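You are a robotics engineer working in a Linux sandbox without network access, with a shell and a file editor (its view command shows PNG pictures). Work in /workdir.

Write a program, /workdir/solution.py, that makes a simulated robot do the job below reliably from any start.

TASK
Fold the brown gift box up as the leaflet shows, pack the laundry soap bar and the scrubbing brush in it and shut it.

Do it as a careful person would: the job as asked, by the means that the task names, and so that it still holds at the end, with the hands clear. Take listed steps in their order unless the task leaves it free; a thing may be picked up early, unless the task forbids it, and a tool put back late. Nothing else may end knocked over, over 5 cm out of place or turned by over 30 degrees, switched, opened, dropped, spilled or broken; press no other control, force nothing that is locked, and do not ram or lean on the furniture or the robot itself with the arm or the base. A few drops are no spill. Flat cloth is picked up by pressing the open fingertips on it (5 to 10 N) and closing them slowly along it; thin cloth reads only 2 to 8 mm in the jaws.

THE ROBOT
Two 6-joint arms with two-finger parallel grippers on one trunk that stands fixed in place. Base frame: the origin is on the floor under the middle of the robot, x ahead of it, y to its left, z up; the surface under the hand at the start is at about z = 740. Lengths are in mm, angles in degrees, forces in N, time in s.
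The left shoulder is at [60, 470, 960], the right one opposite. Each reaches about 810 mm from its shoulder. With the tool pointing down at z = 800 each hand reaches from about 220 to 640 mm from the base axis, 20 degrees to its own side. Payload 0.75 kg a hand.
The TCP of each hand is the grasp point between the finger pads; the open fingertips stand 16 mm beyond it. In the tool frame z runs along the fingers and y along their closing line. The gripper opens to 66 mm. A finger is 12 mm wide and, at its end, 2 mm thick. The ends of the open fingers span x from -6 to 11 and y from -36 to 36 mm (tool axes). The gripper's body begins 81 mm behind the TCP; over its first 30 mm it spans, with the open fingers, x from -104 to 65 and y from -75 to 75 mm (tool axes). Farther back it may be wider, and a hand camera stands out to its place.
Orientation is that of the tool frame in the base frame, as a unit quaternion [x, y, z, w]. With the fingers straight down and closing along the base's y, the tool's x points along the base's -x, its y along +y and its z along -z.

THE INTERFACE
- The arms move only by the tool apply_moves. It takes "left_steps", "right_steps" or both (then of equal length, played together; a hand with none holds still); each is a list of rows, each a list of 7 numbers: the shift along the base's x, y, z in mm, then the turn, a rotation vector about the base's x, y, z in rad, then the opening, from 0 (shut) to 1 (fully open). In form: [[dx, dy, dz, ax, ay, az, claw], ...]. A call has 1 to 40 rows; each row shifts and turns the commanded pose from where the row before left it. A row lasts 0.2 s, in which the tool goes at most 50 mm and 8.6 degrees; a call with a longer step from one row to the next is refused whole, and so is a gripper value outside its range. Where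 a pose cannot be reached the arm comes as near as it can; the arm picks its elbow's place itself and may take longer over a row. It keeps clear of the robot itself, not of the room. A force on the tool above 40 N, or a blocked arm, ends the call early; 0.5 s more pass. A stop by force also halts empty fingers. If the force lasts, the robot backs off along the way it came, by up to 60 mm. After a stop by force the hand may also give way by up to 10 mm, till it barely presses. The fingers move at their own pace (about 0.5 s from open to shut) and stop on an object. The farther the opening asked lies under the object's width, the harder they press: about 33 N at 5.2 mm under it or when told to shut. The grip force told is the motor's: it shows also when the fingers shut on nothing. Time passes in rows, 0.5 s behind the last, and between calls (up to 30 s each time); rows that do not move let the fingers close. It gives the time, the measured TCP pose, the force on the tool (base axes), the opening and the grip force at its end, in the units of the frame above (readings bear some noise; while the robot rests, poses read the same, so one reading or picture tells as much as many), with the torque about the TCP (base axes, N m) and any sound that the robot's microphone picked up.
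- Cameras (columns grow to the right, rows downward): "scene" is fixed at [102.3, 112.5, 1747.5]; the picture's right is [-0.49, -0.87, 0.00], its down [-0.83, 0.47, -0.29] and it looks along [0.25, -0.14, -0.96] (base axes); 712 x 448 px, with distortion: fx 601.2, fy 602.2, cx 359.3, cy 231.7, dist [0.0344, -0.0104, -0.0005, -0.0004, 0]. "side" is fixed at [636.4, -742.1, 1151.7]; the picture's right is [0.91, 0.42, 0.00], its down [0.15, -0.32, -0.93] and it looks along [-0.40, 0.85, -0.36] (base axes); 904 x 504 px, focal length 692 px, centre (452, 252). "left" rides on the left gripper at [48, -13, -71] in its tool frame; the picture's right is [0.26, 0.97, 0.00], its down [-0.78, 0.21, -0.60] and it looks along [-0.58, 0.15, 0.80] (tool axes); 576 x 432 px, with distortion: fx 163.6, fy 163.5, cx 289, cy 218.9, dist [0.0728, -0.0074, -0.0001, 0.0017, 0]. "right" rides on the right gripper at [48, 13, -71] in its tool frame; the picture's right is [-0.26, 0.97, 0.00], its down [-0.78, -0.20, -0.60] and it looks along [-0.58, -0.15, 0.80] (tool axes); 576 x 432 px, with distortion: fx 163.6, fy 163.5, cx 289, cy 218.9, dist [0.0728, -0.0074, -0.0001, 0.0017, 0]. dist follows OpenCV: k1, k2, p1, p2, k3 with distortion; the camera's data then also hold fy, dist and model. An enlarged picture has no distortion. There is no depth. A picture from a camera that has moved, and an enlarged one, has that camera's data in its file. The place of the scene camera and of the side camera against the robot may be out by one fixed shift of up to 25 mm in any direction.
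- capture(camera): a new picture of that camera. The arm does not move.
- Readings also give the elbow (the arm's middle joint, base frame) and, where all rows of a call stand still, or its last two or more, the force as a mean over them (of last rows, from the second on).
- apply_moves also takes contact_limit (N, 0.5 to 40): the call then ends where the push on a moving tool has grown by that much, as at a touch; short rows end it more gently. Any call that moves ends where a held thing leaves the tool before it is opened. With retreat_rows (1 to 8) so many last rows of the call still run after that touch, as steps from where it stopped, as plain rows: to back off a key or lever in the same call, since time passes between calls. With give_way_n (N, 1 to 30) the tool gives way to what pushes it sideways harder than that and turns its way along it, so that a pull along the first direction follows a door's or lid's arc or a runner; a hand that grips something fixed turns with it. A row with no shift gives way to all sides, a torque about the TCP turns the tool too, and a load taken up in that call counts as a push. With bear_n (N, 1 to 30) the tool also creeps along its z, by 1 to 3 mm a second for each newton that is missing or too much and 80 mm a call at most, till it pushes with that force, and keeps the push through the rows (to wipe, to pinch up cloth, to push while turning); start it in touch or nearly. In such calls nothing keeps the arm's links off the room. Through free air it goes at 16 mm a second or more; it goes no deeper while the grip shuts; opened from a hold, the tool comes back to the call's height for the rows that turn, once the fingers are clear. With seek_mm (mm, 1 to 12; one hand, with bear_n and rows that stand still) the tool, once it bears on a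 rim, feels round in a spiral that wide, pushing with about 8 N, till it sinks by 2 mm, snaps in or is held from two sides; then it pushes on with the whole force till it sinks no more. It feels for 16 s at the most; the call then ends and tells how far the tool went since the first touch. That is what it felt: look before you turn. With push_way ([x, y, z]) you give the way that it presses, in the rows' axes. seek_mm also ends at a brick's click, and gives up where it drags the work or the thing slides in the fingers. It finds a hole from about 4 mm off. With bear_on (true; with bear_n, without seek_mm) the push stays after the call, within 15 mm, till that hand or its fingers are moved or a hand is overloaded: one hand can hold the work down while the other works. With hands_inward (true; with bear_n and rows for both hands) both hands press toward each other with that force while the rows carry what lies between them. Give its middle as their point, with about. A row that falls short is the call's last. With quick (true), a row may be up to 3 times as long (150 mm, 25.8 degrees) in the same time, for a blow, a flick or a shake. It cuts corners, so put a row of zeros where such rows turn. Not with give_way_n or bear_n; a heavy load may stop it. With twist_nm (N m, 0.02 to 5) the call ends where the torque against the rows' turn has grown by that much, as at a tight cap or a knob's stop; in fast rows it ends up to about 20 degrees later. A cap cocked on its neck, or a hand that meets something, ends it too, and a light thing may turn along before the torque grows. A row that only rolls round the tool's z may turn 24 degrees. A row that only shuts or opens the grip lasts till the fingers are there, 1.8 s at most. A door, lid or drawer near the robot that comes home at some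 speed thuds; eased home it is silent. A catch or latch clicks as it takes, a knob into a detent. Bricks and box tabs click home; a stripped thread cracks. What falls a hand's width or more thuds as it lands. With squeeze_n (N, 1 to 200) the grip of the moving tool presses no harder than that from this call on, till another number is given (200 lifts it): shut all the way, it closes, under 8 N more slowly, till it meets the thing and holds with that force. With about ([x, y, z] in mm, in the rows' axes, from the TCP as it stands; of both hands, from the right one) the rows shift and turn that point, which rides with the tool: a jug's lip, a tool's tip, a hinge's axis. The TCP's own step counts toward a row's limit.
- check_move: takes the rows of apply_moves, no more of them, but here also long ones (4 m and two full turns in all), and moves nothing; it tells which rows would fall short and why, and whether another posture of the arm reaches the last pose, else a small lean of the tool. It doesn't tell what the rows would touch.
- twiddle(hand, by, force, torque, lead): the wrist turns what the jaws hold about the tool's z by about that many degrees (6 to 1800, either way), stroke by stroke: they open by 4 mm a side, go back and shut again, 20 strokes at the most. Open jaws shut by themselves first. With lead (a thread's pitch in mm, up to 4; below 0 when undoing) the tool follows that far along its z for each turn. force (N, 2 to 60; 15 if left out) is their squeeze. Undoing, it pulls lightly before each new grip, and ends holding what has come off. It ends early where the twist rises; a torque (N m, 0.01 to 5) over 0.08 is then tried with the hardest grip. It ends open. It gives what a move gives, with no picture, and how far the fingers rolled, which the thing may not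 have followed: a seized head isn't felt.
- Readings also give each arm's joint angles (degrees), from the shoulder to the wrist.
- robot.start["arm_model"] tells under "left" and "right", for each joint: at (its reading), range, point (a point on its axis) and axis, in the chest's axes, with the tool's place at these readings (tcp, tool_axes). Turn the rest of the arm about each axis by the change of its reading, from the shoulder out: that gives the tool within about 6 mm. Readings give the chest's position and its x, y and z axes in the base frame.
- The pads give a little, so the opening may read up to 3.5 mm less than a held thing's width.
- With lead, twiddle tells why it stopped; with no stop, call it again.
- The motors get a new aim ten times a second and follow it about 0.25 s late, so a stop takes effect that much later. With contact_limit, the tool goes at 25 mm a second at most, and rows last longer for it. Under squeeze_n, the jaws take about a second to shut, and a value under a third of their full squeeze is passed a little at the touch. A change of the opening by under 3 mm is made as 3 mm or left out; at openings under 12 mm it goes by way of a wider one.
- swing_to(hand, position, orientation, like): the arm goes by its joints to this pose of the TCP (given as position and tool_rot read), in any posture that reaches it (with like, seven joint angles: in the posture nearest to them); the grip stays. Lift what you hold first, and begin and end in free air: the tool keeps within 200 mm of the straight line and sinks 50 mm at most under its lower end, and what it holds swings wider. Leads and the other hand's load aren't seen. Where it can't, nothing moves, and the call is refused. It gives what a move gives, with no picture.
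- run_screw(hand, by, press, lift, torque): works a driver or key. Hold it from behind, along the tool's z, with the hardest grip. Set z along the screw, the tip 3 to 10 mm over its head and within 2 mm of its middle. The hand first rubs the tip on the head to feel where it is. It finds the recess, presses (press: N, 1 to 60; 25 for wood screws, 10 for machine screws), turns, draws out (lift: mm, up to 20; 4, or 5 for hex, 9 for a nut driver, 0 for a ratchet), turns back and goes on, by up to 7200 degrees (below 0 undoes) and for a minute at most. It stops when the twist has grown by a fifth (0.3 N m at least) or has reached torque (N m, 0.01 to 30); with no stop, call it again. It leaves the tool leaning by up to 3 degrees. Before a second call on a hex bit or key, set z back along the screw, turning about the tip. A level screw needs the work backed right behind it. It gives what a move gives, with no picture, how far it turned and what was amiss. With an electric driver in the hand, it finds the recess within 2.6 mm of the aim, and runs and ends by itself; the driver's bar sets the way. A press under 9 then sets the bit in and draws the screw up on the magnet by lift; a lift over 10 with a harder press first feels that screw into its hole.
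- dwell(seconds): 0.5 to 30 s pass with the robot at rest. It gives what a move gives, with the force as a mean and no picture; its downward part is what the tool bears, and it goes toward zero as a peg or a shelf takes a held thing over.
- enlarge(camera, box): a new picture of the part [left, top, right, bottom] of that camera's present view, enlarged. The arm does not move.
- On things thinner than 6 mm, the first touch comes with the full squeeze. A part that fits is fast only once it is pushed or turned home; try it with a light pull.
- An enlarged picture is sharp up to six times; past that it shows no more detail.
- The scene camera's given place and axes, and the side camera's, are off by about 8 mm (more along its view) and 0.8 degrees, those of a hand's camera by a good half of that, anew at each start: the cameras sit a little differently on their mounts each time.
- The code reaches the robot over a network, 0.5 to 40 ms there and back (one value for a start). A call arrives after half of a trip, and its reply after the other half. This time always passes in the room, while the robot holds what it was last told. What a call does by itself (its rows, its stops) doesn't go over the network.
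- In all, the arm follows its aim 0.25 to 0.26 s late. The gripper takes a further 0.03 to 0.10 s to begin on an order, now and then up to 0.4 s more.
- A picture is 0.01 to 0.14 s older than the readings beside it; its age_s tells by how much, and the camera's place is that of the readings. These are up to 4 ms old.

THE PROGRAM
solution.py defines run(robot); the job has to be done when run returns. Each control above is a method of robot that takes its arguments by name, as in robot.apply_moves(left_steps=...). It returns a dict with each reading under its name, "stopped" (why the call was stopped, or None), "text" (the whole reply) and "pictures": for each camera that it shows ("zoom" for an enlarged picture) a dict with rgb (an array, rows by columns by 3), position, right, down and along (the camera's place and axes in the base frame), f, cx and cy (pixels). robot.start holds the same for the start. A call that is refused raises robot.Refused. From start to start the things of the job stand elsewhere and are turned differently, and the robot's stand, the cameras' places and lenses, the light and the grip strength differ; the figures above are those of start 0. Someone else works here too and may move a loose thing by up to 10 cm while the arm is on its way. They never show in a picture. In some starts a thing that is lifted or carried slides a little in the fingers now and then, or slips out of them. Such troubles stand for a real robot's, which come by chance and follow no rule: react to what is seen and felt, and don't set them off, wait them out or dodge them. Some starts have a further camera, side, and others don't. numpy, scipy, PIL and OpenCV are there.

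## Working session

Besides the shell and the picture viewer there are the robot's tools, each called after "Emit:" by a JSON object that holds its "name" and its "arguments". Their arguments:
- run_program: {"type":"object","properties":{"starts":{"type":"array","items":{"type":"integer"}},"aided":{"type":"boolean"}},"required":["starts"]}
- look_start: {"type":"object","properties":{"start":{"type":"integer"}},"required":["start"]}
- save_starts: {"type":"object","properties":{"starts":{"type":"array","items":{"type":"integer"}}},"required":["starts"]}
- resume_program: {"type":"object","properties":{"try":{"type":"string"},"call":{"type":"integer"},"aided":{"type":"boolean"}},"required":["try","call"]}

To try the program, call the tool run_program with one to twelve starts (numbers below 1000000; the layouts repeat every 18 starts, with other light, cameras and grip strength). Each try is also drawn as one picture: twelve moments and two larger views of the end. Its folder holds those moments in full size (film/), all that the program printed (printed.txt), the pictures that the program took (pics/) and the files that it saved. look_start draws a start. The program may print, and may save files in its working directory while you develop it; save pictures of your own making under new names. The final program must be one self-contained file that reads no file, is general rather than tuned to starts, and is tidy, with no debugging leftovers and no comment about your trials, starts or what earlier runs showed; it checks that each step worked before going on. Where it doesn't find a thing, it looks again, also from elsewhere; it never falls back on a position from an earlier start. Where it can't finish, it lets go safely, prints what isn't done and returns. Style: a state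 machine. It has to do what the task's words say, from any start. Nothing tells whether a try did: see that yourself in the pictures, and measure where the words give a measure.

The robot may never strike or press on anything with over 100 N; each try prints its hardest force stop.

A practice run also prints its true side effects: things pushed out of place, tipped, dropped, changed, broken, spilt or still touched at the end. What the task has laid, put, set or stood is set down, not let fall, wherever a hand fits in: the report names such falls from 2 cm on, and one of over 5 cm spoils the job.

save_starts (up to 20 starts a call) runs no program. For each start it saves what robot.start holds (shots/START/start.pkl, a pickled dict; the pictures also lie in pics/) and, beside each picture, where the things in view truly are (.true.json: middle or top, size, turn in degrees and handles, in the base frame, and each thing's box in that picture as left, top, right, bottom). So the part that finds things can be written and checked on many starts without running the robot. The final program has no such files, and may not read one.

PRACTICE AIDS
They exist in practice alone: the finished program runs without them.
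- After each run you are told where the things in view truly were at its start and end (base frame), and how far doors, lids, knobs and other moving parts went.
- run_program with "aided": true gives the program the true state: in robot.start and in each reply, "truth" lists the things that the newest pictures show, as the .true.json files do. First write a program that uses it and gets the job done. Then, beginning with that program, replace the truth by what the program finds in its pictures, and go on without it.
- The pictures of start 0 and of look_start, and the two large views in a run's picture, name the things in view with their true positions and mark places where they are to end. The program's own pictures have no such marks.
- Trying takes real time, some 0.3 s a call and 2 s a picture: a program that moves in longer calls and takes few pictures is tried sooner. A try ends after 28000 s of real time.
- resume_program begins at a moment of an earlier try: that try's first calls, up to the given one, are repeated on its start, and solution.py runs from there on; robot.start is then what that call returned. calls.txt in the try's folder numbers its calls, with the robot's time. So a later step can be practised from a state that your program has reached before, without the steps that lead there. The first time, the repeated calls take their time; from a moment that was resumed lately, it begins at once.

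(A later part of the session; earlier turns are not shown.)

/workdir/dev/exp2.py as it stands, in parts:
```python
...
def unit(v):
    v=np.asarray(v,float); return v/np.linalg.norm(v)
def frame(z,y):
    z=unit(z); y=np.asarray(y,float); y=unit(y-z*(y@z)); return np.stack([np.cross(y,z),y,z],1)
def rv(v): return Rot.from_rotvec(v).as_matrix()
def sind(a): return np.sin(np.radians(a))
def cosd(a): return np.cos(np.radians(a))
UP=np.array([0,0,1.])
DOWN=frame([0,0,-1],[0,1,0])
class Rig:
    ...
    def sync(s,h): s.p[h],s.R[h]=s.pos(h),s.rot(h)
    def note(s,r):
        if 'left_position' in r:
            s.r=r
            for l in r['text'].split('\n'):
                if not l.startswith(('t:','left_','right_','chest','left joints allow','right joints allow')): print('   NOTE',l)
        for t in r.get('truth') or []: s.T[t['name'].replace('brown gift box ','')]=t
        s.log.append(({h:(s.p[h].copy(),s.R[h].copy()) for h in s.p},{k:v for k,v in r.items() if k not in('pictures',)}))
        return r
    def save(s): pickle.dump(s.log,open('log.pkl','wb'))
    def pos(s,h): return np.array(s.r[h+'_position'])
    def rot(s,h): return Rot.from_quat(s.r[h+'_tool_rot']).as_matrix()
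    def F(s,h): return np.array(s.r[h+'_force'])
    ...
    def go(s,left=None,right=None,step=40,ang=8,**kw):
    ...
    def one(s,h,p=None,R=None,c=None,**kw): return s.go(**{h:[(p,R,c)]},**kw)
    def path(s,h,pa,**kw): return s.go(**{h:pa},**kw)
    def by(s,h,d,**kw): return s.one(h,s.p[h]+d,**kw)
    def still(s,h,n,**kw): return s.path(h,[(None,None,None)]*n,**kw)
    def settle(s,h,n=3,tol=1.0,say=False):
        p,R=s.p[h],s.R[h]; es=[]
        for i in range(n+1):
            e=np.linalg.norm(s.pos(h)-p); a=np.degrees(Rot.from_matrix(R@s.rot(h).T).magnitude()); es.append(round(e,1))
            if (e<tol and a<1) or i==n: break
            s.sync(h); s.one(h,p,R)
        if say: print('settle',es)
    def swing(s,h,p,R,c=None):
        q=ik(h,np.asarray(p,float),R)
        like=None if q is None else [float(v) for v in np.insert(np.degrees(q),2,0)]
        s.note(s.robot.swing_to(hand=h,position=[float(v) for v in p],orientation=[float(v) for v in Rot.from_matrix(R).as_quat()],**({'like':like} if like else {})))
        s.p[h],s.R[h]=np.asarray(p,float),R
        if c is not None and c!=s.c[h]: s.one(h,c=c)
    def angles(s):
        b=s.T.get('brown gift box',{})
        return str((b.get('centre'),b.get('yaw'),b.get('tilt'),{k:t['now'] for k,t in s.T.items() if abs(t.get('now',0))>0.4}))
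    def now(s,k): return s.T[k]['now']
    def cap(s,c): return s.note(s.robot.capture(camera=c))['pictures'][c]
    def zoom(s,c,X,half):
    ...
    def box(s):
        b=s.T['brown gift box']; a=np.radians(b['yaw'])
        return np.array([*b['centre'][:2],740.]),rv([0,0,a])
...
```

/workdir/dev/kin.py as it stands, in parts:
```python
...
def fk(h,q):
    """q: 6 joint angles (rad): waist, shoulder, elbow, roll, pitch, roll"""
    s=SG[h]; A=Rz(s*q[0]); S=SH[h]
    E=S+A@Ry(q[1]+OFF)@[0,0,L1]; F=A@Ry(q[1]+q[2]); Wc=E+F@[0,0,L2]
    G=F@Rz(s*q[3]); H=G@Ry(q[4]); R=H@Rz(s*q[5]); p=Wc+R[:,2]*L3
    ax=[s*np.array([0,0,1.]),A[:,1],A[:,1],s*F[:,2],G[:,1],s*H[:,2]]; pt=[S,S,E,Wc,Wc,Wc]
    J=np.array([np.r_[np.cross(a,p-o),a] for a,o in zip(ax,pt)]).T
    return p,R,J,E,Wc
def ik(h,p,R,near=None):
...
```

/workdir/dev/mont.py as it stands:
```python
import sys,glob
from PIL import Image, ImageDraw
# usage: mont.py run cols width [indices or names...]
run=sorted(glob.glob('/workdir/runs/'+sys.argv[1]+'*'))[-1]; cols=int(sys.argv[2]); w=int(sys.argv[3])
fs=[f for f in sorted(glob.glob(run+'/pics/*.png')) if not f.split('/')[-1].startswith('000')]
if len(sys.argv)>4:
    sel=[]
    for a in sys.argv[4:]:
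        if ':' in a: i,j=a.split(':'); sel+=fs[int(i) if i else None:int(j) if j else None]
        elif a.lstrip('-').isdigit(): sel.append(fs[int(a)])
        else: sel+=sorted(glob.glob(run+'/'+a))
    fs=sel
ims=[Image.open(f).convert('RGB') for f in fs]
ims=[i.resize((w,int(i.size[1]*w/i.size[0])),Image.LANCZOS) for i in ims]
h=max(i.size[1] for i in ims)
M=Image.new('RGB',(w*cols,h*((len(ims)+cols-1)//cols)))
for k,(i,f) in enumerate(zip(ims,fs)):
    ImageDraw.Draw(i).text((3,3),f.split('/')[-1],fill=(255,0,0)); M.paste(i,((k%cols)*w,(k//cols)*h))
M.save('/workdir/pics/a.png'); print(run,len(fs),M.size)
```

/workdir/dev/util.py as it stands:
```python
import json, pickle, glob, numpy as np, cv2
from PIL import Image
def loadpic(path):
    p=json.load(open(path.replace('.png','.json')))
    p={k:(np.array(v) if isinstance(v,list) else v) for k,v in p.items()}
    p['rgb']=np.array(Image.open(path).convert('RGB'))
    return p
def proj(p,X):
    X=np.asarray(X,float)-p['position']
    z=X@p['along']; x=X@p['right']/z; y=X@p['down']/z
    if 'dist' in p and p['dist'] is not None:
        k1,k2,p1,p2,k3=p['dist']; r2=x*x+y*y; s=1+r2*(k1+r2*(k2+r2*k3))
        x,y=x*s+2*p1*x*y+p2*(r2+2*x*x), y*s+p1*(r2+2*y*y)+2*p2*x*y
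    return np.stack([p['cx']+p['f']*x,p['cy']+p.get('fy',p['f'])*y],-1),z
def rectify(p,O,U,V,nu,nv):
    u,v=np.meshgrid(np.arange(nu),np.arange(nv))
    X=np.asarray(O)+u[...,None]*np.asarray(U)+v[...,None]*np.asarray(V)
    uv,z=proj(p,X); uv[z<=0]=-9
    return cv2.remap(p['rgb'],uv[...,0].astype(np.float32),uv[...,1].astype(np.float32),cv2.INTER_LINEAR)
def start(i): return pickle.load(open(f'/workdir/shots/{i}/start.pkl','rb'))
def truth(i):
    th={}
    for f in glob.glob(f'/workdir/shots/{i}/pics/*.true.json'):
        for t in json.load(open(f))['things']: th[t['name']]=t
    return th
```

```bash
cd /workdir; cat > dev/id3.py <<'E'
import pickle,sys,numpy as np
sys.path.insert(0,'/workdir/dev')
from kin import *
np.set_printoptions(precision=2,suppress=True,linewidth=220)
L=pickle.load(open('/workdir/runs/017_start12/log.pkl','rb'))
D=[]
for cmd,r in L[3:]:
    if r.get('stopped'): continue
    for h in('left','right'):
        if r[h+'_position'][2]>762: continue
        q=np.radians(np.delete(r[h+'_joint angles'],2))
        p,R,J,E,W=fk(h,q); J=J.copy(); J[:3]/=1000
        tau=-J.T@np.r_[r[h+'_force'],r[h+'_moment']]
        # error from pose difference (exact readings)
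        Rm=Rot.from_quat(r[h+'_tool_rot']).as_matrix(); qm=ik(h,np.array(r[h+'_position']),Rm,q)
        qc=ik(h,*cmd[h],q)
        if qc is None or qm is None: continue
        D.append((qc-qm,tau))
        if len(D)%4==0: print(h,r['t'],'F',np.array(r[h+'_force']),'M',np.array(r[h+'_moment']),'e',np.degrees(qc-qm),'tau',tau)
D=np.array(D)
for j in range(6):
    e,t=D[:,0,j],D[:,1,j]; k=np.polyfit(t,e,1); k2=np.polyfit(e,t,1)
    print(j,'kp',round(1/k[0],1),round(k2[0],1),'off deg',np.degrees(k[1]).round(2),'res deg',np.degrees(np.std(e-np.polyval(k,t))).round(2),'corr',np.corrcoef(e,t)[0,1].round(2))
E
python3 dev/id3.py
```

```text
right 20.6 F [-4.6  8.3 18.5] M [ 0.19 -0.1  -0.19] e [-1.32  0.97 -0.32 -0.18  0.03 -0.81] tau [-1.56  3.34 -0.85 -0.78 -1.11 -0.19]
right 34.8 F [-16.7   1.2  23.4] M [0.01 0.29 0.02] e [  2.69   2.11  -1.87 -55.87   1.51  56.72] tau [ 0.24  7.86 -0.83  0.04 -0.55  0.02]
right 38.6 F [ 9.5 -1.   7.6] M [-0.09  0.06  0.06] e [  0.28   0.77   0.9   15.55   1.67 -15.87] tau [-0.06  5.65  6.03  0.11  2.32  0.1 ]
right 41.6 F [-15.3   1.2  18.7] M [ 0.08  0.3  -0.02] e [ 0.38  1.39 -0.41  6.82 -0.16 -6.84] tau [ 0.19  5.95 -1.43 -0.08 -0.93 -0.02]
right 44.3 F [ 8.2 -0.9  3.9] M [-0.11 -0.04 -0.15] e [ -0.17   1.75  -3.93  74.75   8.46 -74.94] tau [ 0.18  3.67  4.56 -0.03  0.74 -0.07]
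right 48.5 F [-11.3   2.1  12.9] M [-0.07  0.09  0.04] e [  0.29   2.6   -4.19  94.19   2.04 -93.66] tau [-0.49  3.92 -1.35  0.06  0.34  0.08]
right 50.3 F [ 5.5 -0.6 -2. ] M [-0.16 -0.05 -0.05] e [ -0.2    1.3   -2.85  74.95   3.57 -74.98] tau [ 0.07  0.2   1.82  0.07 -0.18  0.04]
right 62.3 F [ -9.1 -18.8  24.6] M [-0.25  0.2   0.02] e [ 1.06  2.14 -1.34 -0.28 -0.96  0.98] tau [ 1.13  5.69 -4.04  0.14 -3.6   0.04]
right 69.7 F [ -8.6 -19.5  31.5] M [-0.37  0.2  -0.09] e [ 1.3   2.19 -0.65 -0.33 -0.96  0.49] tau [ 1.64  8.54 -2.56  0.3  -3.19 -0.1 ]
0 kp 95.5 25.7 off deg 0.14 res deg 0.66 corr 0.52
1 kp 962.4 42.3 off deg 1.33 res deg 0.63 corr 0.21
2 kp 560.7 12.8 off deg -1.22 res deg 1.84 corr 0.15
3 kp 11.2 0.0 off deg 1.2 res deg 35.16 corr 0.03
4 kp 51.6 11.5 off deg 1.23 res deg 2.88 corr 0.47
5 kp -0.4 -0.0 off deg -2.39 res deg 33.4 corr -0.28
```

```bash
cd /workdir; cat > dev/id3.py <<'E'
import pickle,sys,numpy as np
sys.path.insert(0,'/workdir/dev')
from kin import *
np.set_printoptions(precision=2,suppress=True,linewidth=220)
L=pickle.load(open('/workdir/runs/017_start12/log.pkl','rb'))
for h in('left','right'):
  for cmd,r in L[3:]:
    if r[h+'_position'][2]>790: continue
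    q=np.radians(np.delete(r[h+'_joint angles'],2))
    if abs(q[4])<.3: continue
    p,R,J,E,W=fk(h,q); J=J.copy(); J[:3]/=1000
    tau=-J.T@np.r_[r[h+'_force'],r[h+'_moment']]
    Rm=Rot.from_quat(r[h+'_tool_rot']).as_matrix(); qm=ik(h,np.array(r[h+'_position']),Rm,q)
    qc=ik(h,*cmd[h],q)
    if r.get('stopped'): print(h,r['t'],'stop',r['stopped'][10:40]); continue
    print(h[0],r['t'],'z',r[h+'_position'][2],'F',np.array(r[h+'_force']).round(0),'e',np.degrees(qc-qm),'tau',tau)
E
python3 dev/id3.py
```

```text
l 5.9 z 771.7 F [1. 0. 3.] e [-0.14  0.09  0.15  0.56 -0.32 -0.7 ] tau [ 0.11  0.71  0.7  -0.02  0.06 -0.04]
left 7.8 stop  row 6 (left hand): the force 
left 8.9 stop  row 2 (right hand): the force
left 10.1 stop  row 3 (left hand): the force 
left 11.4 stop  row 4 (left hand): the force 
left 12.7 stop  row 3 (left hand): the force 
left 13.9 stop  row 3 (left hand): the force 
left 15.2 stop  row 3 (left hand): the force 
left 17.0 stop  row 2 (left hand): the force 
left 18.3 stop  row 4 (left hand): the force 
l 20.6 z 756.7 F [-4.  5. 17.] e [ 0.93  1.02  0.03  0.34 -0.04  0.74] tau [ 1.18  3.64  0.7   0.55 -0.4   0.13]
left 22.0 stop  row 4 (left hand): the force 
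left 23.2 stop  row 2 (left hand): the force 
left 24.5 stop  row 4 (right hand): the force
r 5.9 z 771.1 F [1. 1. 3.] e [-0.24 -0.    0.05  0.35 -0.38 -0.27] tau [-0.13  0.88  0.69 -0.17  0.07 -0.08]
right 7.8 stop  row 6 (left hand): the force 
right 8.9 stop  row 2 (right hand): the force
right 10.1 stop  row 3 (left hand): the force 
right 11.4 stop  row 4 (left hand): the force 
right 12.7 stop  row 3 (left hand): the force 
right 13.9 stop  row 3 (left hand): the force 
right 15.2 stop  row 3 (left hand): the force 
r 16.1 z 756.3 F [-6.  0. 38.] e [-0.44  1.31  0.5   1.43 -1.14 -2.63] tau [ 0.33  7.48  0.81 -0.01 -1.53 -0.08]
right 17.0 stop  row 2 (left hand): the force 
right 18.3 stop  row 4 (left hand): the force 
right 19.7 stop  row 3 (left hand): the force 
r 20.6 z 755.9 F [-5.  8. 18.] e [-1.32  0.97 -0.32 -0.18  0.03 -0.81] tau [-1.56  3.34 -0.85 -0.78 -1.11 -0.19]
right 22.0 stop  row 4 (left hand): the force 
right 23.2 stop  row 2 (left hand): the force 
right 24.5 stop  row 4 (right hand): the force
r 55.5 z 769.2 F [-0.  0.  1.] e [ 0.04 -0.15 -0.09  0.16 -0.16  0.  ] tau [ 0.02  0.34  0.11 -0.07 -0.08 -0.06]
right 57.7 stop  row 6 (right hand): the force
r 59.0 z 758.9 F [-10. -14.  22.] e [-0.42  1.92 -1.39  0.39 -0.7  -0.67] tau [-0.24  5.43 -2.87  0.01 -2.96  0.01]
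r 60.1 z 758.8 F [-10. -14.  35.] e [-0.01  2.36 -0.28 -0.81 -1.69  0.92] tau [-0.05 10.6  -0.32 -0.06 -2.4  -0.03]
r 61.2 z 759.1 F [0. 1. 4.] e [-0.02  1.37 -0.15 -0.02  0.76  0.12] tau [-0.25  2.24  1.67 -0.01  0.54  0.03]
r 62.3 z 758.6 F [ -9. -19.  25.] e [ 1.06  2.14 -1.34 -0.28 -0.96  0.98] tau [ 1.13  5.69 -4.04  0.14 -3.6   0.04]
r 63.5 z 759.1 F [-12. -16.  33.] e [-0.51  2.19 -0.64  0.55 -1.9  -0.69] tau [-0.23  8.98 -2.18 -0.02 -3.16  0.04]
r 64.6 z 758.8 F [ -6. -14.  22.] e [ 0.8   2.28 -0.88 -0.53 -0.82  0.6 ] tau [ 1.07  6.12 -1.83  0.16 -2.38 -0.04]
r 65.7 z 758.7 F [-6. -6. 14.] e [-0.61  1.87 -0.79 -0.13 -0.13 -0.23] tau [-0.95  4.   -0.7  -0.2  -1.24  0.02]
right 67.0 stop  row 4 (right hand): the force
right 68.4 stop  row 3 (right hand): the force
r 69.7 z 759.4 F [ -9. -20.  32.] e [ 1.3   2.19 -0.65 -0.33 -0.96  0.49] tau [ 1.64  8.54 -2.56  0.3  -3.19 -0.1 ]
r 70.8 z 758.8 F [-3. -4. 18.] e [ 0.21  1.65  0.22 -0.6   0.11  0.36] tau [ 0.01  6.55  1.89 -0.09 -0.39 -0.05]
r 71.7 z 758.3 F [-3. -7. 29.] e [ 0.56  1.78  0.86 -1.12 -1.18  1.87] tau [ 0.61  9.85  2.28  0.22 -1.04 -0.04]
r 73.0 z 758.7 F [-11. -12.  24.] e [-0.81  1.44 -0.37  0.04 -0.79 -0.07] tau [-0.9   6.39 -2.04 -0.19 -2.81 -0.  ]
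right 74.5 stop  row 5 (right hand): the force
```

```bash
cd /workdir
cat >> dev/exp2.py <<'E'
KP=np.array([65,350,180,30,75,15.])
def compliance(g,h):
    q=np.radians(g.q(h)); J=fk(h,q)[2].copy(); J[:3]/=1000
    C=J@np.diag(1/KP)@J[:3].T; C[:3]*=1000
    return C
def push(g,h,df,dp=(0,0,0),**kw):
    d=compliance(g,h)@np.asarray(df,float)
    return g.one(h,g.p[h]+d[:3]+dp,rv(d[3:])@g.R[h],**kw)
E
cat > dev/e5.py <<'E'
def main(g):
    h='left'
    g.go(left=[([330,300,900],frame([0,0,-1],[1,0,0]),1)],right=[([350,-370,1030],DOWN,0)])
    g.cap('scene'); W=g.W
    O,B=g.box(); print(g.angles())
    d=unit([420,560,0]); z=unit(d+[0,0,-1]); Ra=frame(z,np.cross([0,0,1],d))
    g.one('right',W(65,-10,60)-16*z,Ra); g.one('right',W(65,-10,18)-16*z,step=15); g.settle('right')
    g.still('right',10,bear_n=22,push_way=[0,0,-1],bear_on=True); print('anchor',g.pos('right')+16*z-W(0,0,0),g.F('right'),g.angles())
    c=0.6
    def S(tag): 
        O,B=g.box(); t=B.T@(g.pos(h)+g.rot(h)@[0,-33*c,16]-O)
        print('  ',tag,t,'F',B.T@g.F(h),g.now('left side'))
    for lean,fn in ((15,12),(5,12),(30,12),(15,7)):
        print('trial',lean,fn,g.angles())
        O,B=g.box(); n=B[:,0]
        R=frame(B@[sind(lean),0,-cosd(lean)],B@[1,0,0])
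        tip=lambda x,z:(O+B@[x,0,z]-R@[0,-33*c,16],R,c)
        g.path(h,[tip(-162,30)]); g.path(h,[tip(-162,7)],step=15); g.settle(h)
        g.still(h,8,bear_n=3,push_way=[0,0,-1]); g.sync(h)
        g.by(h,B@[22,0,0],step=1.5,bear_n=3,push_way=[0,0,-1]); S('slid')
        for k in range(3): push(g,h,0.7*(fn*n-3*UP+g.F(h)))
        S('set')
        for k in range(9):
            e=fn*n+g.F(h); e[2]=0
            push(g,h,0.5*e+UP*(2.5 if k<3 else 0),UP*1.5); S(k)
            if g.now('left side')>10 or abs(g.F(h)@n)<3: break
        if lean==15 and fn==12: g.zoom('side',W(-145,0,5),80)
        g.by(h,B@[-30,0,10],step=10); g.sync(h)
E
cat dev/kin.py dev/exp2.py dev/e5.py > solution.py
```

```text
(no output)
```

Emit:
{"name": "run_program", "arguments": {"starts": [12], "aided": true}}

```text
start 12: the program ran to its end; ended at 84 s after 77 calls; force stops 0; side effects: gift box is still touched; picture: runs/018_start12/film.png
truly, at the start (base frame, mm): brown gift box middle [440.0, 101.0, 741.0], turned -1.0 degrees; laundry soap bar middle [421.0, -251.0, 754.0], turned -123.0 degrees; brown gift box inside top [440.0, 103.0, 743.0], turned -1.0 degrees; scrubbing brush middle [598.0, -252.0, 755.0], turned 65.0 degrees; brown gift box inner wall middle [437.0, -67.0, 741.0], turned to -0.0 degrees (shut 90.0, open 0.0); brown gift box left side middle [320.0, 104.0, 741.0], turned to 0.0 degrees (shut 90.0, open 0.0); brown gift box left back ear middle [323.0, 206.0, 741.0], turned to 0.0 degrees (shut 90.0, open 0.0); brown gift box wall top middle [437.0, -36.0, 741.0], turned to -0.0 degrees (shut 90.0, open 0.0); brown gift box left front ear middle [318.0, 1.0, 741.0], turned to -0.0 degrees (shut 90.0, open 0.0); brown gift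 box back wall middle [443.0, 207.0, 741.0], turned to -0.0 degrees (shut 90.0, open 0.0); brown gift box front wall middle [438.0, -4.0, 741.0], turned to -0.0 degrees (shut 90.0, open 0.0); brown gift box left lid wing middle [336.0, 312.0, 741.0], turned to 0.0 degrees (shut 90.0, open 0.0); brown gift box right front ear middle [558.0, -4.0, 741.0], turned to -0.0 degrees (shut 90.0, open 0.0); brown gift box lid middle [445.0, 306.0, 741.0], turned to 0.0 degrees (shut 90.0, open 0.0); brown gift box right side middle [560.0, 99.0, 741.0], turned to -0.0 degrees (shut 90.0, open 0.0); brown gift box right back ear middle [562.0, 201.0, 741.0], turned to 0.0 degrees (shut 90.0, open 0.0)
truly, at the end (base frame, mm): brown gift box middle [490.0, 112.0, 741.0], turned -6.0 degrees; laundry soap bar middle [421.0, -251.0, 754.0], turned -123.0 degrees; brown gift box inside top [491.0, 114.0, 743.0], turned -6.0 degrees; scrubbing brush middle [598.0, -252.0, 755.0], turned 65.0 degrees; brown gift box left side middle [371.0, 124.0, 742.0], turned to 0.8 degrees (shut 90.0, open 0.0); brown gift box front wall middle [480.0, 7.0, 742.0], turned to 0.0 degrees (shut 90.0, open 0.0); brown gift box right side middle [610.0, 100.0, 742.0], turned to 0.0 degrees (shut 90.0, open 0.0); brown gift box left back ear middle [381.0, 226.0, 742.0], turned to 0.0 degrees (shut 90.0, open 0.0); brown gift box back wall middle [501.0, 217.0, 742.0], turned to 0.0 degrees (shut 90.0, open 0.0); brown gift box left front ear middle [361.0, 22.0, 742.0], turned to 0.3 degrees (shut 90.0, open 0.0); brown gift box wall top middle [477.0, -25.0, 742.0], turned to 0.0 degrees (shut 90.0, open 0.0); brown gift box right front ear middle [600.0, -2.0, 742.0], turned to 0.0 degrees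 (shut 90.0, open 0.0); brown gift box right back ear middle [620.0, 202.0, 742.0], turned to 0.1 degrees (shut 90.0, open 0.0); brown gift box inner wall middle [473.0, -56.0, 742.0], turned to -0.0 degrees (shut 90.0, open 0.0); brown gift box lid middle [511.0, 316.0, 742.0], turned to -0.0 degrees (shut 90.0, open 0.0); brown gift box left lid wing middle [403.0, 330.0, 742.0], turned to 0.0 degrees (shut 90.0, open 0.0)
truly, parts that move: brown gift box inner wall turns from 90 (shut) to 0 (open) degrees: -0 at the start, -0 to -0 on the way, -0 at the end; brown gift box left side turns from 90 (shut) to 0 (open) degrees: 0 at the start, 0 to 3.3 on the way, 0.8 at the end; brown gift box left back ear turns from 90 (shut) to 0 (open) degrees: 0 at the start, 0 to 0 on the way, 0 at the end; brown gift box wall top turns from 90 (shut) to 0 (open) degrees: -0 at the start, -0 to -0 on the way, 0 at the end; brown gift box left front ear turns from 90 (shut) to 0 (open) degrees: -0 at the start, -0 to 0.3 on the way, 0.3 at the end; brown gift box back wall turns from 90 (shut) to 0 (open) degrees: -0 at the start, -0 to -0 on the way, 0 at the end; brown gift box front wall turns from 90 (shut) to 0 (open) degrees: -0 at the start, -0 to 0.2 on the way, 0 at the end; brown gift box left lid wing turns from 90 (shut) to 0 (open) degrees: 0 at the start, 0 to 0 on the way, 0 at the end
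([440.0, 101.0, 741.0], -1.0, 0, {})
anchor [72.1 -1.6 11.4] [-1.8 -2.1 17.2] ([443.0, 105.0, 741.0], -1.0, 0, {})
trial 15 12 ([443.0, 105.0, 741.0], -1.0, 0, {})
   slid [-146.4   -2.     1.8] F [-8.6 10.1 10.1] 0.0
   set [-143.4   -2.2    1.7] F [-13.2  -1.2   4. ] 0.0
   0 [-144.1   -2.1    2. ] F [-10.5   1.8   1. ] 0.1
   1 [-143.9   -0.8    1.9] F [-10.7   2.6  -0.1] 0.1
   2 [-144.1   -0.5    2.3] F [-8.3  0.7 -2.2] 0.3
   3 [-144.4   -0.9    2.9] F [-9.2  0.9 -1.9] 0.9
   4 [-144.3    5.     3.1] F [-10.    0.4  -1.2] 0.5
   5 [-143.8    6.5    3.1] F [-9.4 -0.1 -3.3] 0.5
   6 [-143.6   10.5    3.6] F [-7.9  0.5 -3.4] 0.5
   7 [-122.    27.     9.9] F [-0.1  1.1 -4. ] 0.1
trial 5 12 ([476.0, 111.0, 741.0], -5.0, 0, {})
   slid [-146.4    0.2    0.4] F [-10.5   8.3   7.5] -0.0
   set [-146.     1.3    0.2] F [-12.1  -0.1   3.3] 0.0
   0 [-145.6    1.7    0.6] F [-11.5  -0.6   0.7] 0.3
   1 [-145.2    1.7    1.5] F [-13.3   2.1   0.1] 1.3
   2 [-145.2    2.6    1.4] F [-10.   -0.7  -3.1] 1.1
   3 [-145.     2.8    2.3] F [-12.1   1.   -2.6] 2.0
   4 [-145.8    0.8    2.8] F [-9.8  0.4 -3.6] 2.1
   5 [-146.     2.2    2.7] F [-7.8 -2.2 -3.6] 1.9
   6 [-139.6    8.2    5.2] F [-1.5 -1.2 -3.1] 0.5
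trial 30 12 ([489.0, 112.0, 741.0], -6.0, 0, {'left side': 0.5})
   slid [-142.8   -0.1    5.3] F [-8.9  7.5 11.4] -0.0
   set [-129.    11.9    7.5] F [-1.8  3.1  1.3] -0.0
   0 [-109.8   29.4    9.7] F [-3.1  3.   0.5] -0.0
   1 [-97.7  37.9  12.9] F [-1.6  2.6 -1.2] -0.0
trial 15 7 ([489.0, 112.0, 741.0], -6.0, 0, {})
   slid [-145.3   -2.2    1.4] F [-9.5  6.4  4.8] 0.0
   set [-145.    -0.     1.3] F [-7.6  0.8  3.8] 0.0
   0 [-145.1    1.5    1.2] F [-6.9  0.3  0.1] 0.0
   1 [-144.8    1.8    1.5] F [-6.5 -1.7 -0.2] 0.2
   2 [-144.7    1.9    1.5] F [-8.   0.8 -2.5] 0.3
   3 [-144.7    1.9    1.5] F [-6.1 -1.7 -3.3] 0.3
   4 [-145.4    1.9    2.5] F [-6.9 -1.4 -3.8] 1.0
   5 [-145.6    2.     2.8] F [-3.3 -1.4 -4.6] 1.4
   6 [-145.3    2.2    3. ] F [-5.6 -1.  -4.2] 1.9
   7 [-144.9    1.7    3.7] F [-7.4  0.2 -4.8] 2.6
   8 [-144.7    1.8    4.3] F [-6.2  0.4 -5.4] 3.3
```

```bash
cd /workdir; cat > dev/e5.py <<'E'
def main(g):
    h='left'
    g.go(left=[([330,300,900],frame([0,0,-1],[1,0,0]),1)],right=[([350,-370,1030],DOWN,0)])
    g.cap('scene'); W=g.W
    O,B=g.box(); print(g.angles())
    d=unit([420,560,0]); z=unit(d+[0,0,-1]); Ra=frame(z,np.cross([0,0,1],d))
    g.one('right',W(65,-10,60)-16*z,Ra); g.one('right',W(65,-10,18)-16*z,step=15); g.settle('right')
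    push(g,'right',-22*UP,-8*UP,step=4)
    for k in range(2): push(g,'right',0.7*(-25*UP-6*B[:,0]+g.F('right')))
    print('anchor',g.pos('right')+16*z-W(0,0,0),g.F('right'),g.angles())
    c=0.6
    def S(tag): 
        O,B=g.box(); t=B.T@(g.pos(h)+g.rot(h)@[0,-33*c,16]-O)
        print('  ',tag,t,'F',B.T@g.F(h),g.now('left side'),g.T['brown gift box']['centre'][:2])
    for lean,fn in ((10,9),(5,14)):
        print('trial',lean,fn,g.angles())
        O,B=g.box(); n=B[:,0]
        R=frame(B@[sind(lean),0,-cosd(lean)],B@[1,0,0])
        tip=lambda x,z:(O+B@[x,0,z]-R@[0,-33*c,16],R,c)
        g.path(h,[tip(-162,30)]); g.path(h,[tip(-162,7)],step=15); g.settle(h)
        g.still(h,8,bear_n=3,push_way=[0,0,-1]); g.sync(h)
        g.by(h,B@[22,0,0],step=1.5,bear_n=3,push_way=[0,0,-1]); S('slid')
        for k in range(3): push(g,h,0.7*(fn*n-3*UP+g.F(h)))
        S('set'); push(g,h,6*UP)
        for k in range(22):
            e=fn*n+g.F(h); e[2]=0
            push(g,h,0.4*e,UP*3); S(k)
            if g.now('left side')>50 or abs(g.F(h)@n)<3: break
        g.zoom('side',W(-125,0,20),120)
        if g.now('left side')>30: break
        g.by(h,B@[-30,0,10],step=10); g.sync(h)
    else: return
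    g.sync(h); arc=lambda a,r:tip(-91.5-r*cosd(a),1.4+r*sind(a))
    for a in (60,75,90): g.path(h,[arc(a,45)],step=3); S(a)
    for a in (90,110,130,150,170,185,200):
        g.path(h,[arc(b,42) for b in range(70,a+1,5)],step=10); S(a); x=g.now('left side')
        if a in(130,185): g.zoom('side',W(-70,0,40),160)
        g.path(h,[arc(b,42) for b in range(a,9,-20)],step=20); print(a,x,'->',g.now('left side'))
    g.note(g.robot.dwell(seconds=15)); S('later')
    g.path(h,[arc(b,42) for b in range(40,201,10)],step=10); g.note(g.robot.dwell(seconds=15)); S('held')
    g.path(h,[arc(b,42) for b in range(190,29,-10)],step=10); S('  back')
    g.zoom('side',W(-70,0,40),160); print(g.angles())
E
cat dev/kin.py dev/exp2.py dev/e5.py > solution.py
```

```text
(no output)
```

Emit:
{"name": "run_program", "arguments": {"starts": [12], "aided": true}}

```text
start 12: the program ran to its end; ended at 145 s after 82 calls; force stops 1, the hardest at 41 N; side effects: gift box is still touched; picture: runs/019_start12/film.png
truly, at the start (base frame, mm): brown gift box middle [440.0, 101.0, 741.0], turned -1.0 degrees; laundry soap bar middle [421.0, -251.0, 754.0], turned -123.0 degrees; brown gift box inside top [440.0, 103.0, 743.0], turned -1.0 degrees; scrubbing brush middle [598.0, -252.0, 755.0], turned 65.0 degrees; brown gift box inner wall middle [437.0, -67.0, 741.0], turned to -0.0 degrees (shut 90.0, open 0.0); brown gift box left side middle [320.0, 104.0, 741.0], turned to 0.0 degrees (shut 90.0, open 0.0); brown gift box left back ear middle [323.0, 206.0, 741.0], turned to 0.0 degrees (shut 90.0, open 0.0); brown gift box wall top middle [437.0, -36.0, 741.0], turned to -0.0 degrees (shut 90.0, open 0.0); brown gift box left front ear middle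 [318.0, 1.0, 741.0], turned to -0.0 degrees (shut 90.0, open 0.0); brown gift box back wall middle [443.0, 207.0, 741.0], turned to -0.0 degrees (shut 90.0, open 0.0); brown gift box front wall middle [438.0, -4.0, 741.0], turned to -0.0 degrees (shut 90.0, open 0.0); brown gift box left lid wing middle [336.0, 312.0, 741.0], turned to 0.0 degrees (shut 90.0, open 0.0); brown gift box right front ear middle [558.0, -4.0, 741.0], turned to -0.0 degrees (shut 90.0, open 0.0); brown gift box lid middle [445.0, 306.0, 741.0], turned to 0.0 degrees (shut 90.0, open 0.0); brown gift box right side middle [560.0, 99.0, 741.0], turned to -0.0 degrees (shut 90.0, open 0.0); brown gift box right back ear middle [562.0, 201.0, 741.0], turned to 0.0 degrees (shut 90.0, open 0.0)
truly, at the end (base frame, mm): brown gift box middle [472.0, 76.0, 742.0], turned 0.0 degrees; laundry soap bar middle [421.0, -251.0, 754.0], turned -123.0 degrees; brown gift box inside top [472.0, 78.0, 743.0], turned 0.0 degrees; scrubbing brush middle [598.0, -252.0, 755.0], turned 65.0 degrees; brown gift box left side middle [358.0, 77.0, 759.0], turned to 37.5 degrees (shut 90.0, open 0.0); brown gift box back wall middle [473.0, 181.0, 742.0], turned to -0.0 degrees (shut 90.0, open 0.0); brown gift box right side middle [592.0, 76.0, 742.0], turned to 0.0 degrees (shut 90.0, open 0.0); brown gift box left back ear middle [359.0, 179.0, 759.0], turned to 0.0 degrees (shut 90.0, open 0.0); brown gift box front wall middle [472.0, -29.0, 742.0], turned to 0.0 degrees (shut 90.0, open 0.0); brown gift box right back ear middle [593.0, 178.0, 742.0], turned to 0.0 degrees (shut 90.0, open 0.0); brown gift box wall top middle [472.0, -61.0, 742.0], turned to -0.0 degrees (shut 90.0, open 0.0); brown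 gift box right front ear middle [592.0, -27.0, 742.0], turned to 0.0 degrees (shut 90.0, open 0.0); brown gift box left front ear middle [358.0, -26.0, 759.0], turned to -0.0 degrees (shut 90.0, open 0.0); brown gift box inner wall middle [472.0, -92.0, 742.0], turned to -0.0 degrees (shut 90.0, open 0.0); brown gift box lid middle [473.0, 281.0, 741.0], turned to 0.0 degrees (shut 90.0, open 0.0); brown gift box left lid wing middle [364.0, 285.0, 742.0], turned to 0.0 degrees (shut 90.0, open 0.0)
truly, parts that move: brown gift box inner wall turns from 90 (shut) to 0 (open) degrees: -0 at the start, -0 to -0 on the way, -0 at the end; brown gift box left side turns from 90 (shut) to 0 (open) degrees: 0 at the start, 0 to 104.8 on the way, 37.5 at the end; brown gift box left back ear turns from 90 (shut) to 0 (open) degrees: 0 at the start, 0 to 0 on the way, 0 at the end; brown gift box wall top turns from 90 (shut) to 0 (open) degrees: -0 at the start, -0 to -0 on the way, -0 at the end; brown gift box left front ear turns from 90 (shut) to 0 (open) degrees: -0 at the start, -0 to -0 on the way, -0 at the end; brown gift box back wall turns from 90 (shut) to 0 (open) degrees: -0 at the start, -0 to -0 on the way, -0 at the end; brown gift box front wall turns from 90 (shut) to 0 (open) degrees: -0 at the start, -0 to -0 on the way, 0 at the end; brown gift box left lid wing turns from 90 (shut) to 0 (open) degrees: 0 at the start, 0 to 0 on the way, 0 at the end
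 90 [-63.8  12.3  52.8] F [-4.7  4.6  0.8] 52.2 [440.0, 101.0]
90 52.2 -> 47.7
   110 [-50.5  12.3  50. ] F [-6.9  6.6  1.6] 46.4 [440.0, 101.0]
   NOTE the right wrist leant on something, up to 7 N
110 46.4 -> 46.4
   NOTE the right wrist leant on something, up to 18 N
   130 [-38.8  10.3  50.9] F [-19.8  21.1  14.1] 46.4 [440.0, 101.0]
   NOTE the right wrist leant on something, up to 18 N
130 46.4 -> 46.4
   NOTE the right wrist leant on something, up to 20 N
   NOTE stops so far: 1, the hardest at 41 N
   NOTE stopped in row 19 (right hand): the force on the tool passed its limit at 41 N (the readings are from after the stop) (hand on the other arm); the commanded pose is now the measured one
STOPPED stopped in row 19 (right hand): the force on the tool passed its limit at 41 N (the readings are from after the stop) (hand on the other arm); the commanded pose is now the measured one
   150 [-39.8   8.9  51.2] F [ 3.2 -2.3  1. ] 46.4 [442.0, 101.0]
   NOTE the right wrist leant on something, up to 21 N
   NOTE stops so far: 1, the hardest at 41 N
150 46.4 -> 16.2
   NOTE left hand out of reach, approached as far as the arm can: row 16 (row 16: the arm would meet the other arm; short by 4.0 mm and 0.0 degrees)
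   NOTE stops so far: 1, the hardest at 41 N
   170 [-91.3   0.3  43.7] F [-8.9  6.5  4.9] 37.0 [448.0, 94.0]
   NOTE stops so far: 1, the hardest at 41 N
170 37.0 -> 37.0
   NOTE left hand out of reach, approached as far as the arm can: row 27 (row 27: the arm would meet the other arm; short by 3.0 mm and 0.0 degrees)
   NOTE stops so far: 1, the hardest at 41 N
   185 [-101.5    5.7   46. ] F [-10.1   4.7  10.5] 37.2 [458.0, 86.0]
   NOTE stops so far: 1, the hardest at 41 N
185 37.2 -> 37.2
   NOTE left hand out of reach, approached as far as the arm can: row 27 (row 27: the arm would meet the other arm; short by 3.0 mm and 0.0 degrees)
   NOTE stops so far: 1, the hardest at 41 N
   200 [-110.6   14.9   51.1] F [-10.    5.7  11.2] 37.3 [468.0, 78.0]
   NOTE stops so far: 1, the hardest at 41 N
200 37.3 -> 37.4
   NOTE stops so far: 1, the hardest at 41 N
   later [-176.9   21.5   68.9] F [ 3.7 -5.3 -0.6] 37.4 [465.0, 81.0]
   NOTE stops so far: 1, the hardest at 41 N
   NOTE stops so far: 1, the hardest at 41 N
   held [-104.5   20.8   64.7] F [-6.4  7.  22. ] 37.5 [476.0, 72.0]
   NOTE stops so far: 1, the hardest at 41 N
     back [-180.7   26.9   71.5] F [ 3.5 -5.2 -1.1] 37.5 [472.0, 76.0]
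([472.0, 76.0, 742.0], 0.0, 0, {'left side': 37.5})
```

```bash
cd /workdir; grep -v NOTE runs/019*/printed.txt | head -36;  python3 dev/mont.py 019 2 600 'pics/*zoom.png'
```

```text
([440.0, 101.0, 741.0], -1.0, 0, {})
anchor [ 63.2 -11.5  12. ] [ 2.5 -2.7 27.2] ([440.0, 101.0, 741.0], -1.0, 0, {})
trial 10 9 ([440.0, 101.0, 741.0], -1.0, 0, {})
   slid [-145.9   -0.6    1.1] F [-7.8 11.3 10.7] -0.0 [440.0, 101.0]
   set [-145.2   -0.4    1. ] F [-9.4  1.5  1.8] -0.0 [440.0, 101.0]
   0 [-144.9   -0.3    1.2] F [-9.  -1.  -1.7] 0.2 [440.0, 101.0]
   1 [-145.1    0.6    1.5] F [-6.7 -1.8 -2.7] 0.4 [440.0, 101.0]
   2 [-144.7    0.7    2.3] F [-8.1 -2.5 -3.8] 1.1 [440.0, 101.0]
   3 [-144.6    0.5    4. ] F [-5.6 -2.2 -6.1] 2.9 [440.0, 101.0]
   4 [-144.5    0.4    5.8] F [-7.7 -0.9 -5.3] 4.7 [440.0, 101.0]
   5 [-144.     0.6    8.2] F [-9.3  0.9 -5.5] 7.0 [440.0, 101.0]
   6 [-143.5    0.5   11. ] F [-8.2 -0.9 -6. ] 10.1 [440.0, 101.0]
   7 [-143.     0.5   14.3] F [-8.2 -1.3 -5.8] 13.4 [440.0, 101.0]
   8 [-142.1    0.5   17.2] F [-7.8  0.9 -6.3] 16.4 [440.0, 101.0]
   9 [-132.7    2.6   24.9] F [-1.  -2.3 -3.3] 3.4 [440.0, 101.0]
trial 5 14 ([440.0, 101.0, 741.0], -1.0, 0, {'left side': 3.4})
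   slid [-145.2   -0.4    1.1] F [-9.4  9.6  9. ] 1.7 [439.0, 101.0]
   set [-144.8    0.3    0.6] F [-13.9  -0.8   3.4] 1.0 [440.0, 101.0]
   0 [-144.7   -2.     1.3] F [-11.9  -2.1  -0.8] 1.6 [440.0, 101.0]
   1 [-144.6   -1.9    1.8] F [-12.   -1.   -1.1] 2.1 [440.0, 101.0]
   2 [-144.6   -1.9    2.1] F [-13.9  -0.9  -3.2] 2.5 [440.0, 101.0]
   3 [-144.7   -1.6    3.2] F [-10.9  -4.7  -3.2] 3.6 [440.0, 101.0]
   4 [-144.2   -1.7    5.6] F [-13.1  -1.9  -4. ] 5.9 [440.0, 101.0]
   5 [-144.    -1.8    8. ] F [-12.3  -0.6  -4.6] 8.4 [440.0, 101.0]
   6 [-143.3   -1.5   10.9] F [-13.6  -0.2  -4.6] 11.5 [440.0, 101.0]
   7 [-142.8   -1.8   13.5] F [-14.    0.5  -4.3] 14.2 [440.0, 101.0]
   8 [-141.5   -1.6   17.8] F [-12.9  -0.4  -3.3] 18.7 [440.0, 101.0]
   9 [-140.6   -1.7   20.6] F [-12.8  -0.7  -3.5] 21.6 [440.0, 101.0]
   10 [-138.5   -1.7   24.8] F [-12.9   1.4  -2.3] 26.5 [440.0, 101.0]
   11 [-136.1   -1.6   29.2] F [-12.7   0.5  -0.4] 31.7 [440.0, 101.0]
   12 [-132.2   -1.4   35.6] F [-13.    0.    2.6] 39.4 [440.0, 101.0]
   13 [-125.    -0.3   40.6] F [-8.9 -2.4  0.7] 50.9 [440.0, 101.0]
   60 [-94.1   9.4  47.6] F [-7.8  5.2 -1.1] 85.4 [440.0, 101.0]
   75 [-84.3   9.3  51.5] F [-8.2  4.7 -0.7] 97.2 [440.0, 101.0]
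   90 [-67.8   8.7  56.1] F [-4.8  4.9  1.1] 104.8 [440.0, 101.0]
   90 [-63.8  12.3  52.8] F [-4.7  4.6  0.8] 52.2 [440.0, 101.0]
/workdir/runs/019_start12 5 (1200, 1002)
```

View /workdir/pics/a.png

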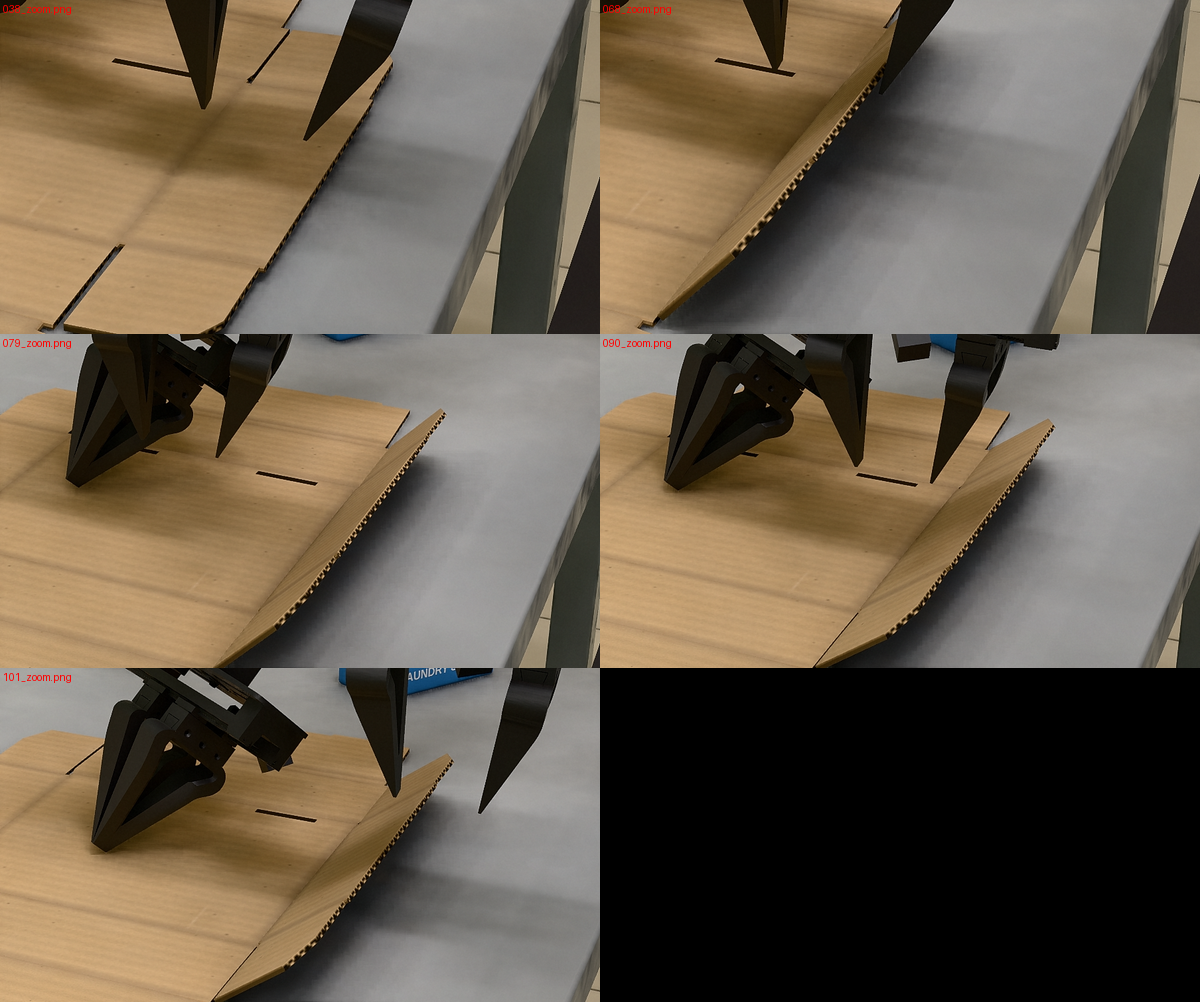

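```bash
cd /workdir
cat > dev/top.py <<'E'
import sys; sys.path.insert(0,'/workdir/dev')
from util import *
ims=[]
s=4.0
for i in range(18):
    p=loadpic(f'/workdir/shots/{i}/pics/000_scene.png')
    im=rectify(p,[950,750,740],[0,-s,0],[-s,0,0],int(1400/s),int(950/s)).copy()
    P=lambda x,y:(int((750-y)/s),int((950-x)/s))
    for x in (200,400,600,800): cv2.line(im,P(x,750),P(x,-650),(0,160,255),1)
    for y in (-400,-200,0,200,400,600): cv2.line(im,P(0,y),P(950,y),(0,160,255) if y else (255,0,0),1)
    cv2.putText(im,str(i),(3,16),0,.6,(255,255,0),2); ims.append(im)
ims+= [np.zeros_like(ims[0])]*2
Image.fromarray(np.vstack([np.hstack(ims[k:k+5]) for k in range(0,20,5)])).save('/workdir/pics/a.png')
E
python3 dev/top.py
```

```text
(no output)
```

View /workdir/pics/a.png

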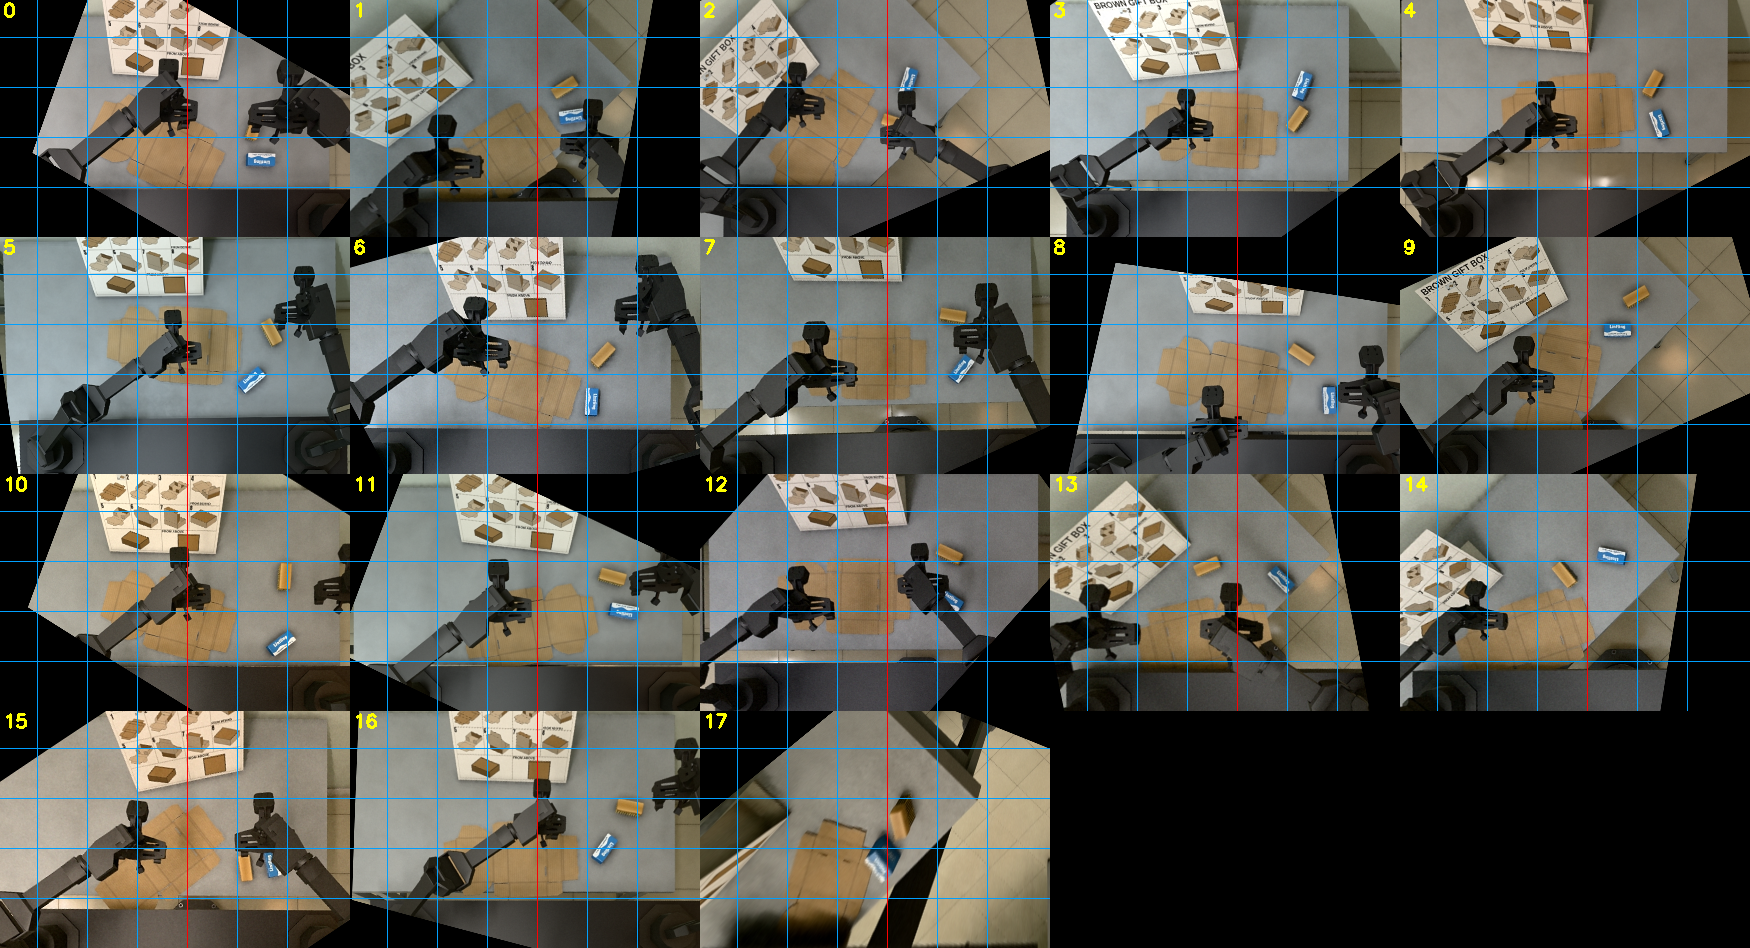

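```bash
cd /workdir; cat > dev/e7.py <<'E'
def main(g):
    h='left'; cam=g.robot.start['pictures']['side']; print(cam['position'])
    g.one('right',[300,-470,1050],DOWN)
    P=np.array([400,150,960.]); v=unit((cam['position']-P)*[1,1,0]); t=np.cross(UP,v)
    for y,c in ((v,0),(t,1),(t,0),(-t,1)):
        R=frame(-UP,y)
        if abs(ik(h,P,R)[5])>3: R=frame(-UP,-y)
        g.swing(h,P,R,c); g.zoom('side',P+UP*100,260); print(g.pos(h),g.rot(h))
        g.cap(h)
    g.cap('side')
E
cat dev/kin.py dev/exp2.py dev/e7.py > solution.py
```

```text
(no output)
```

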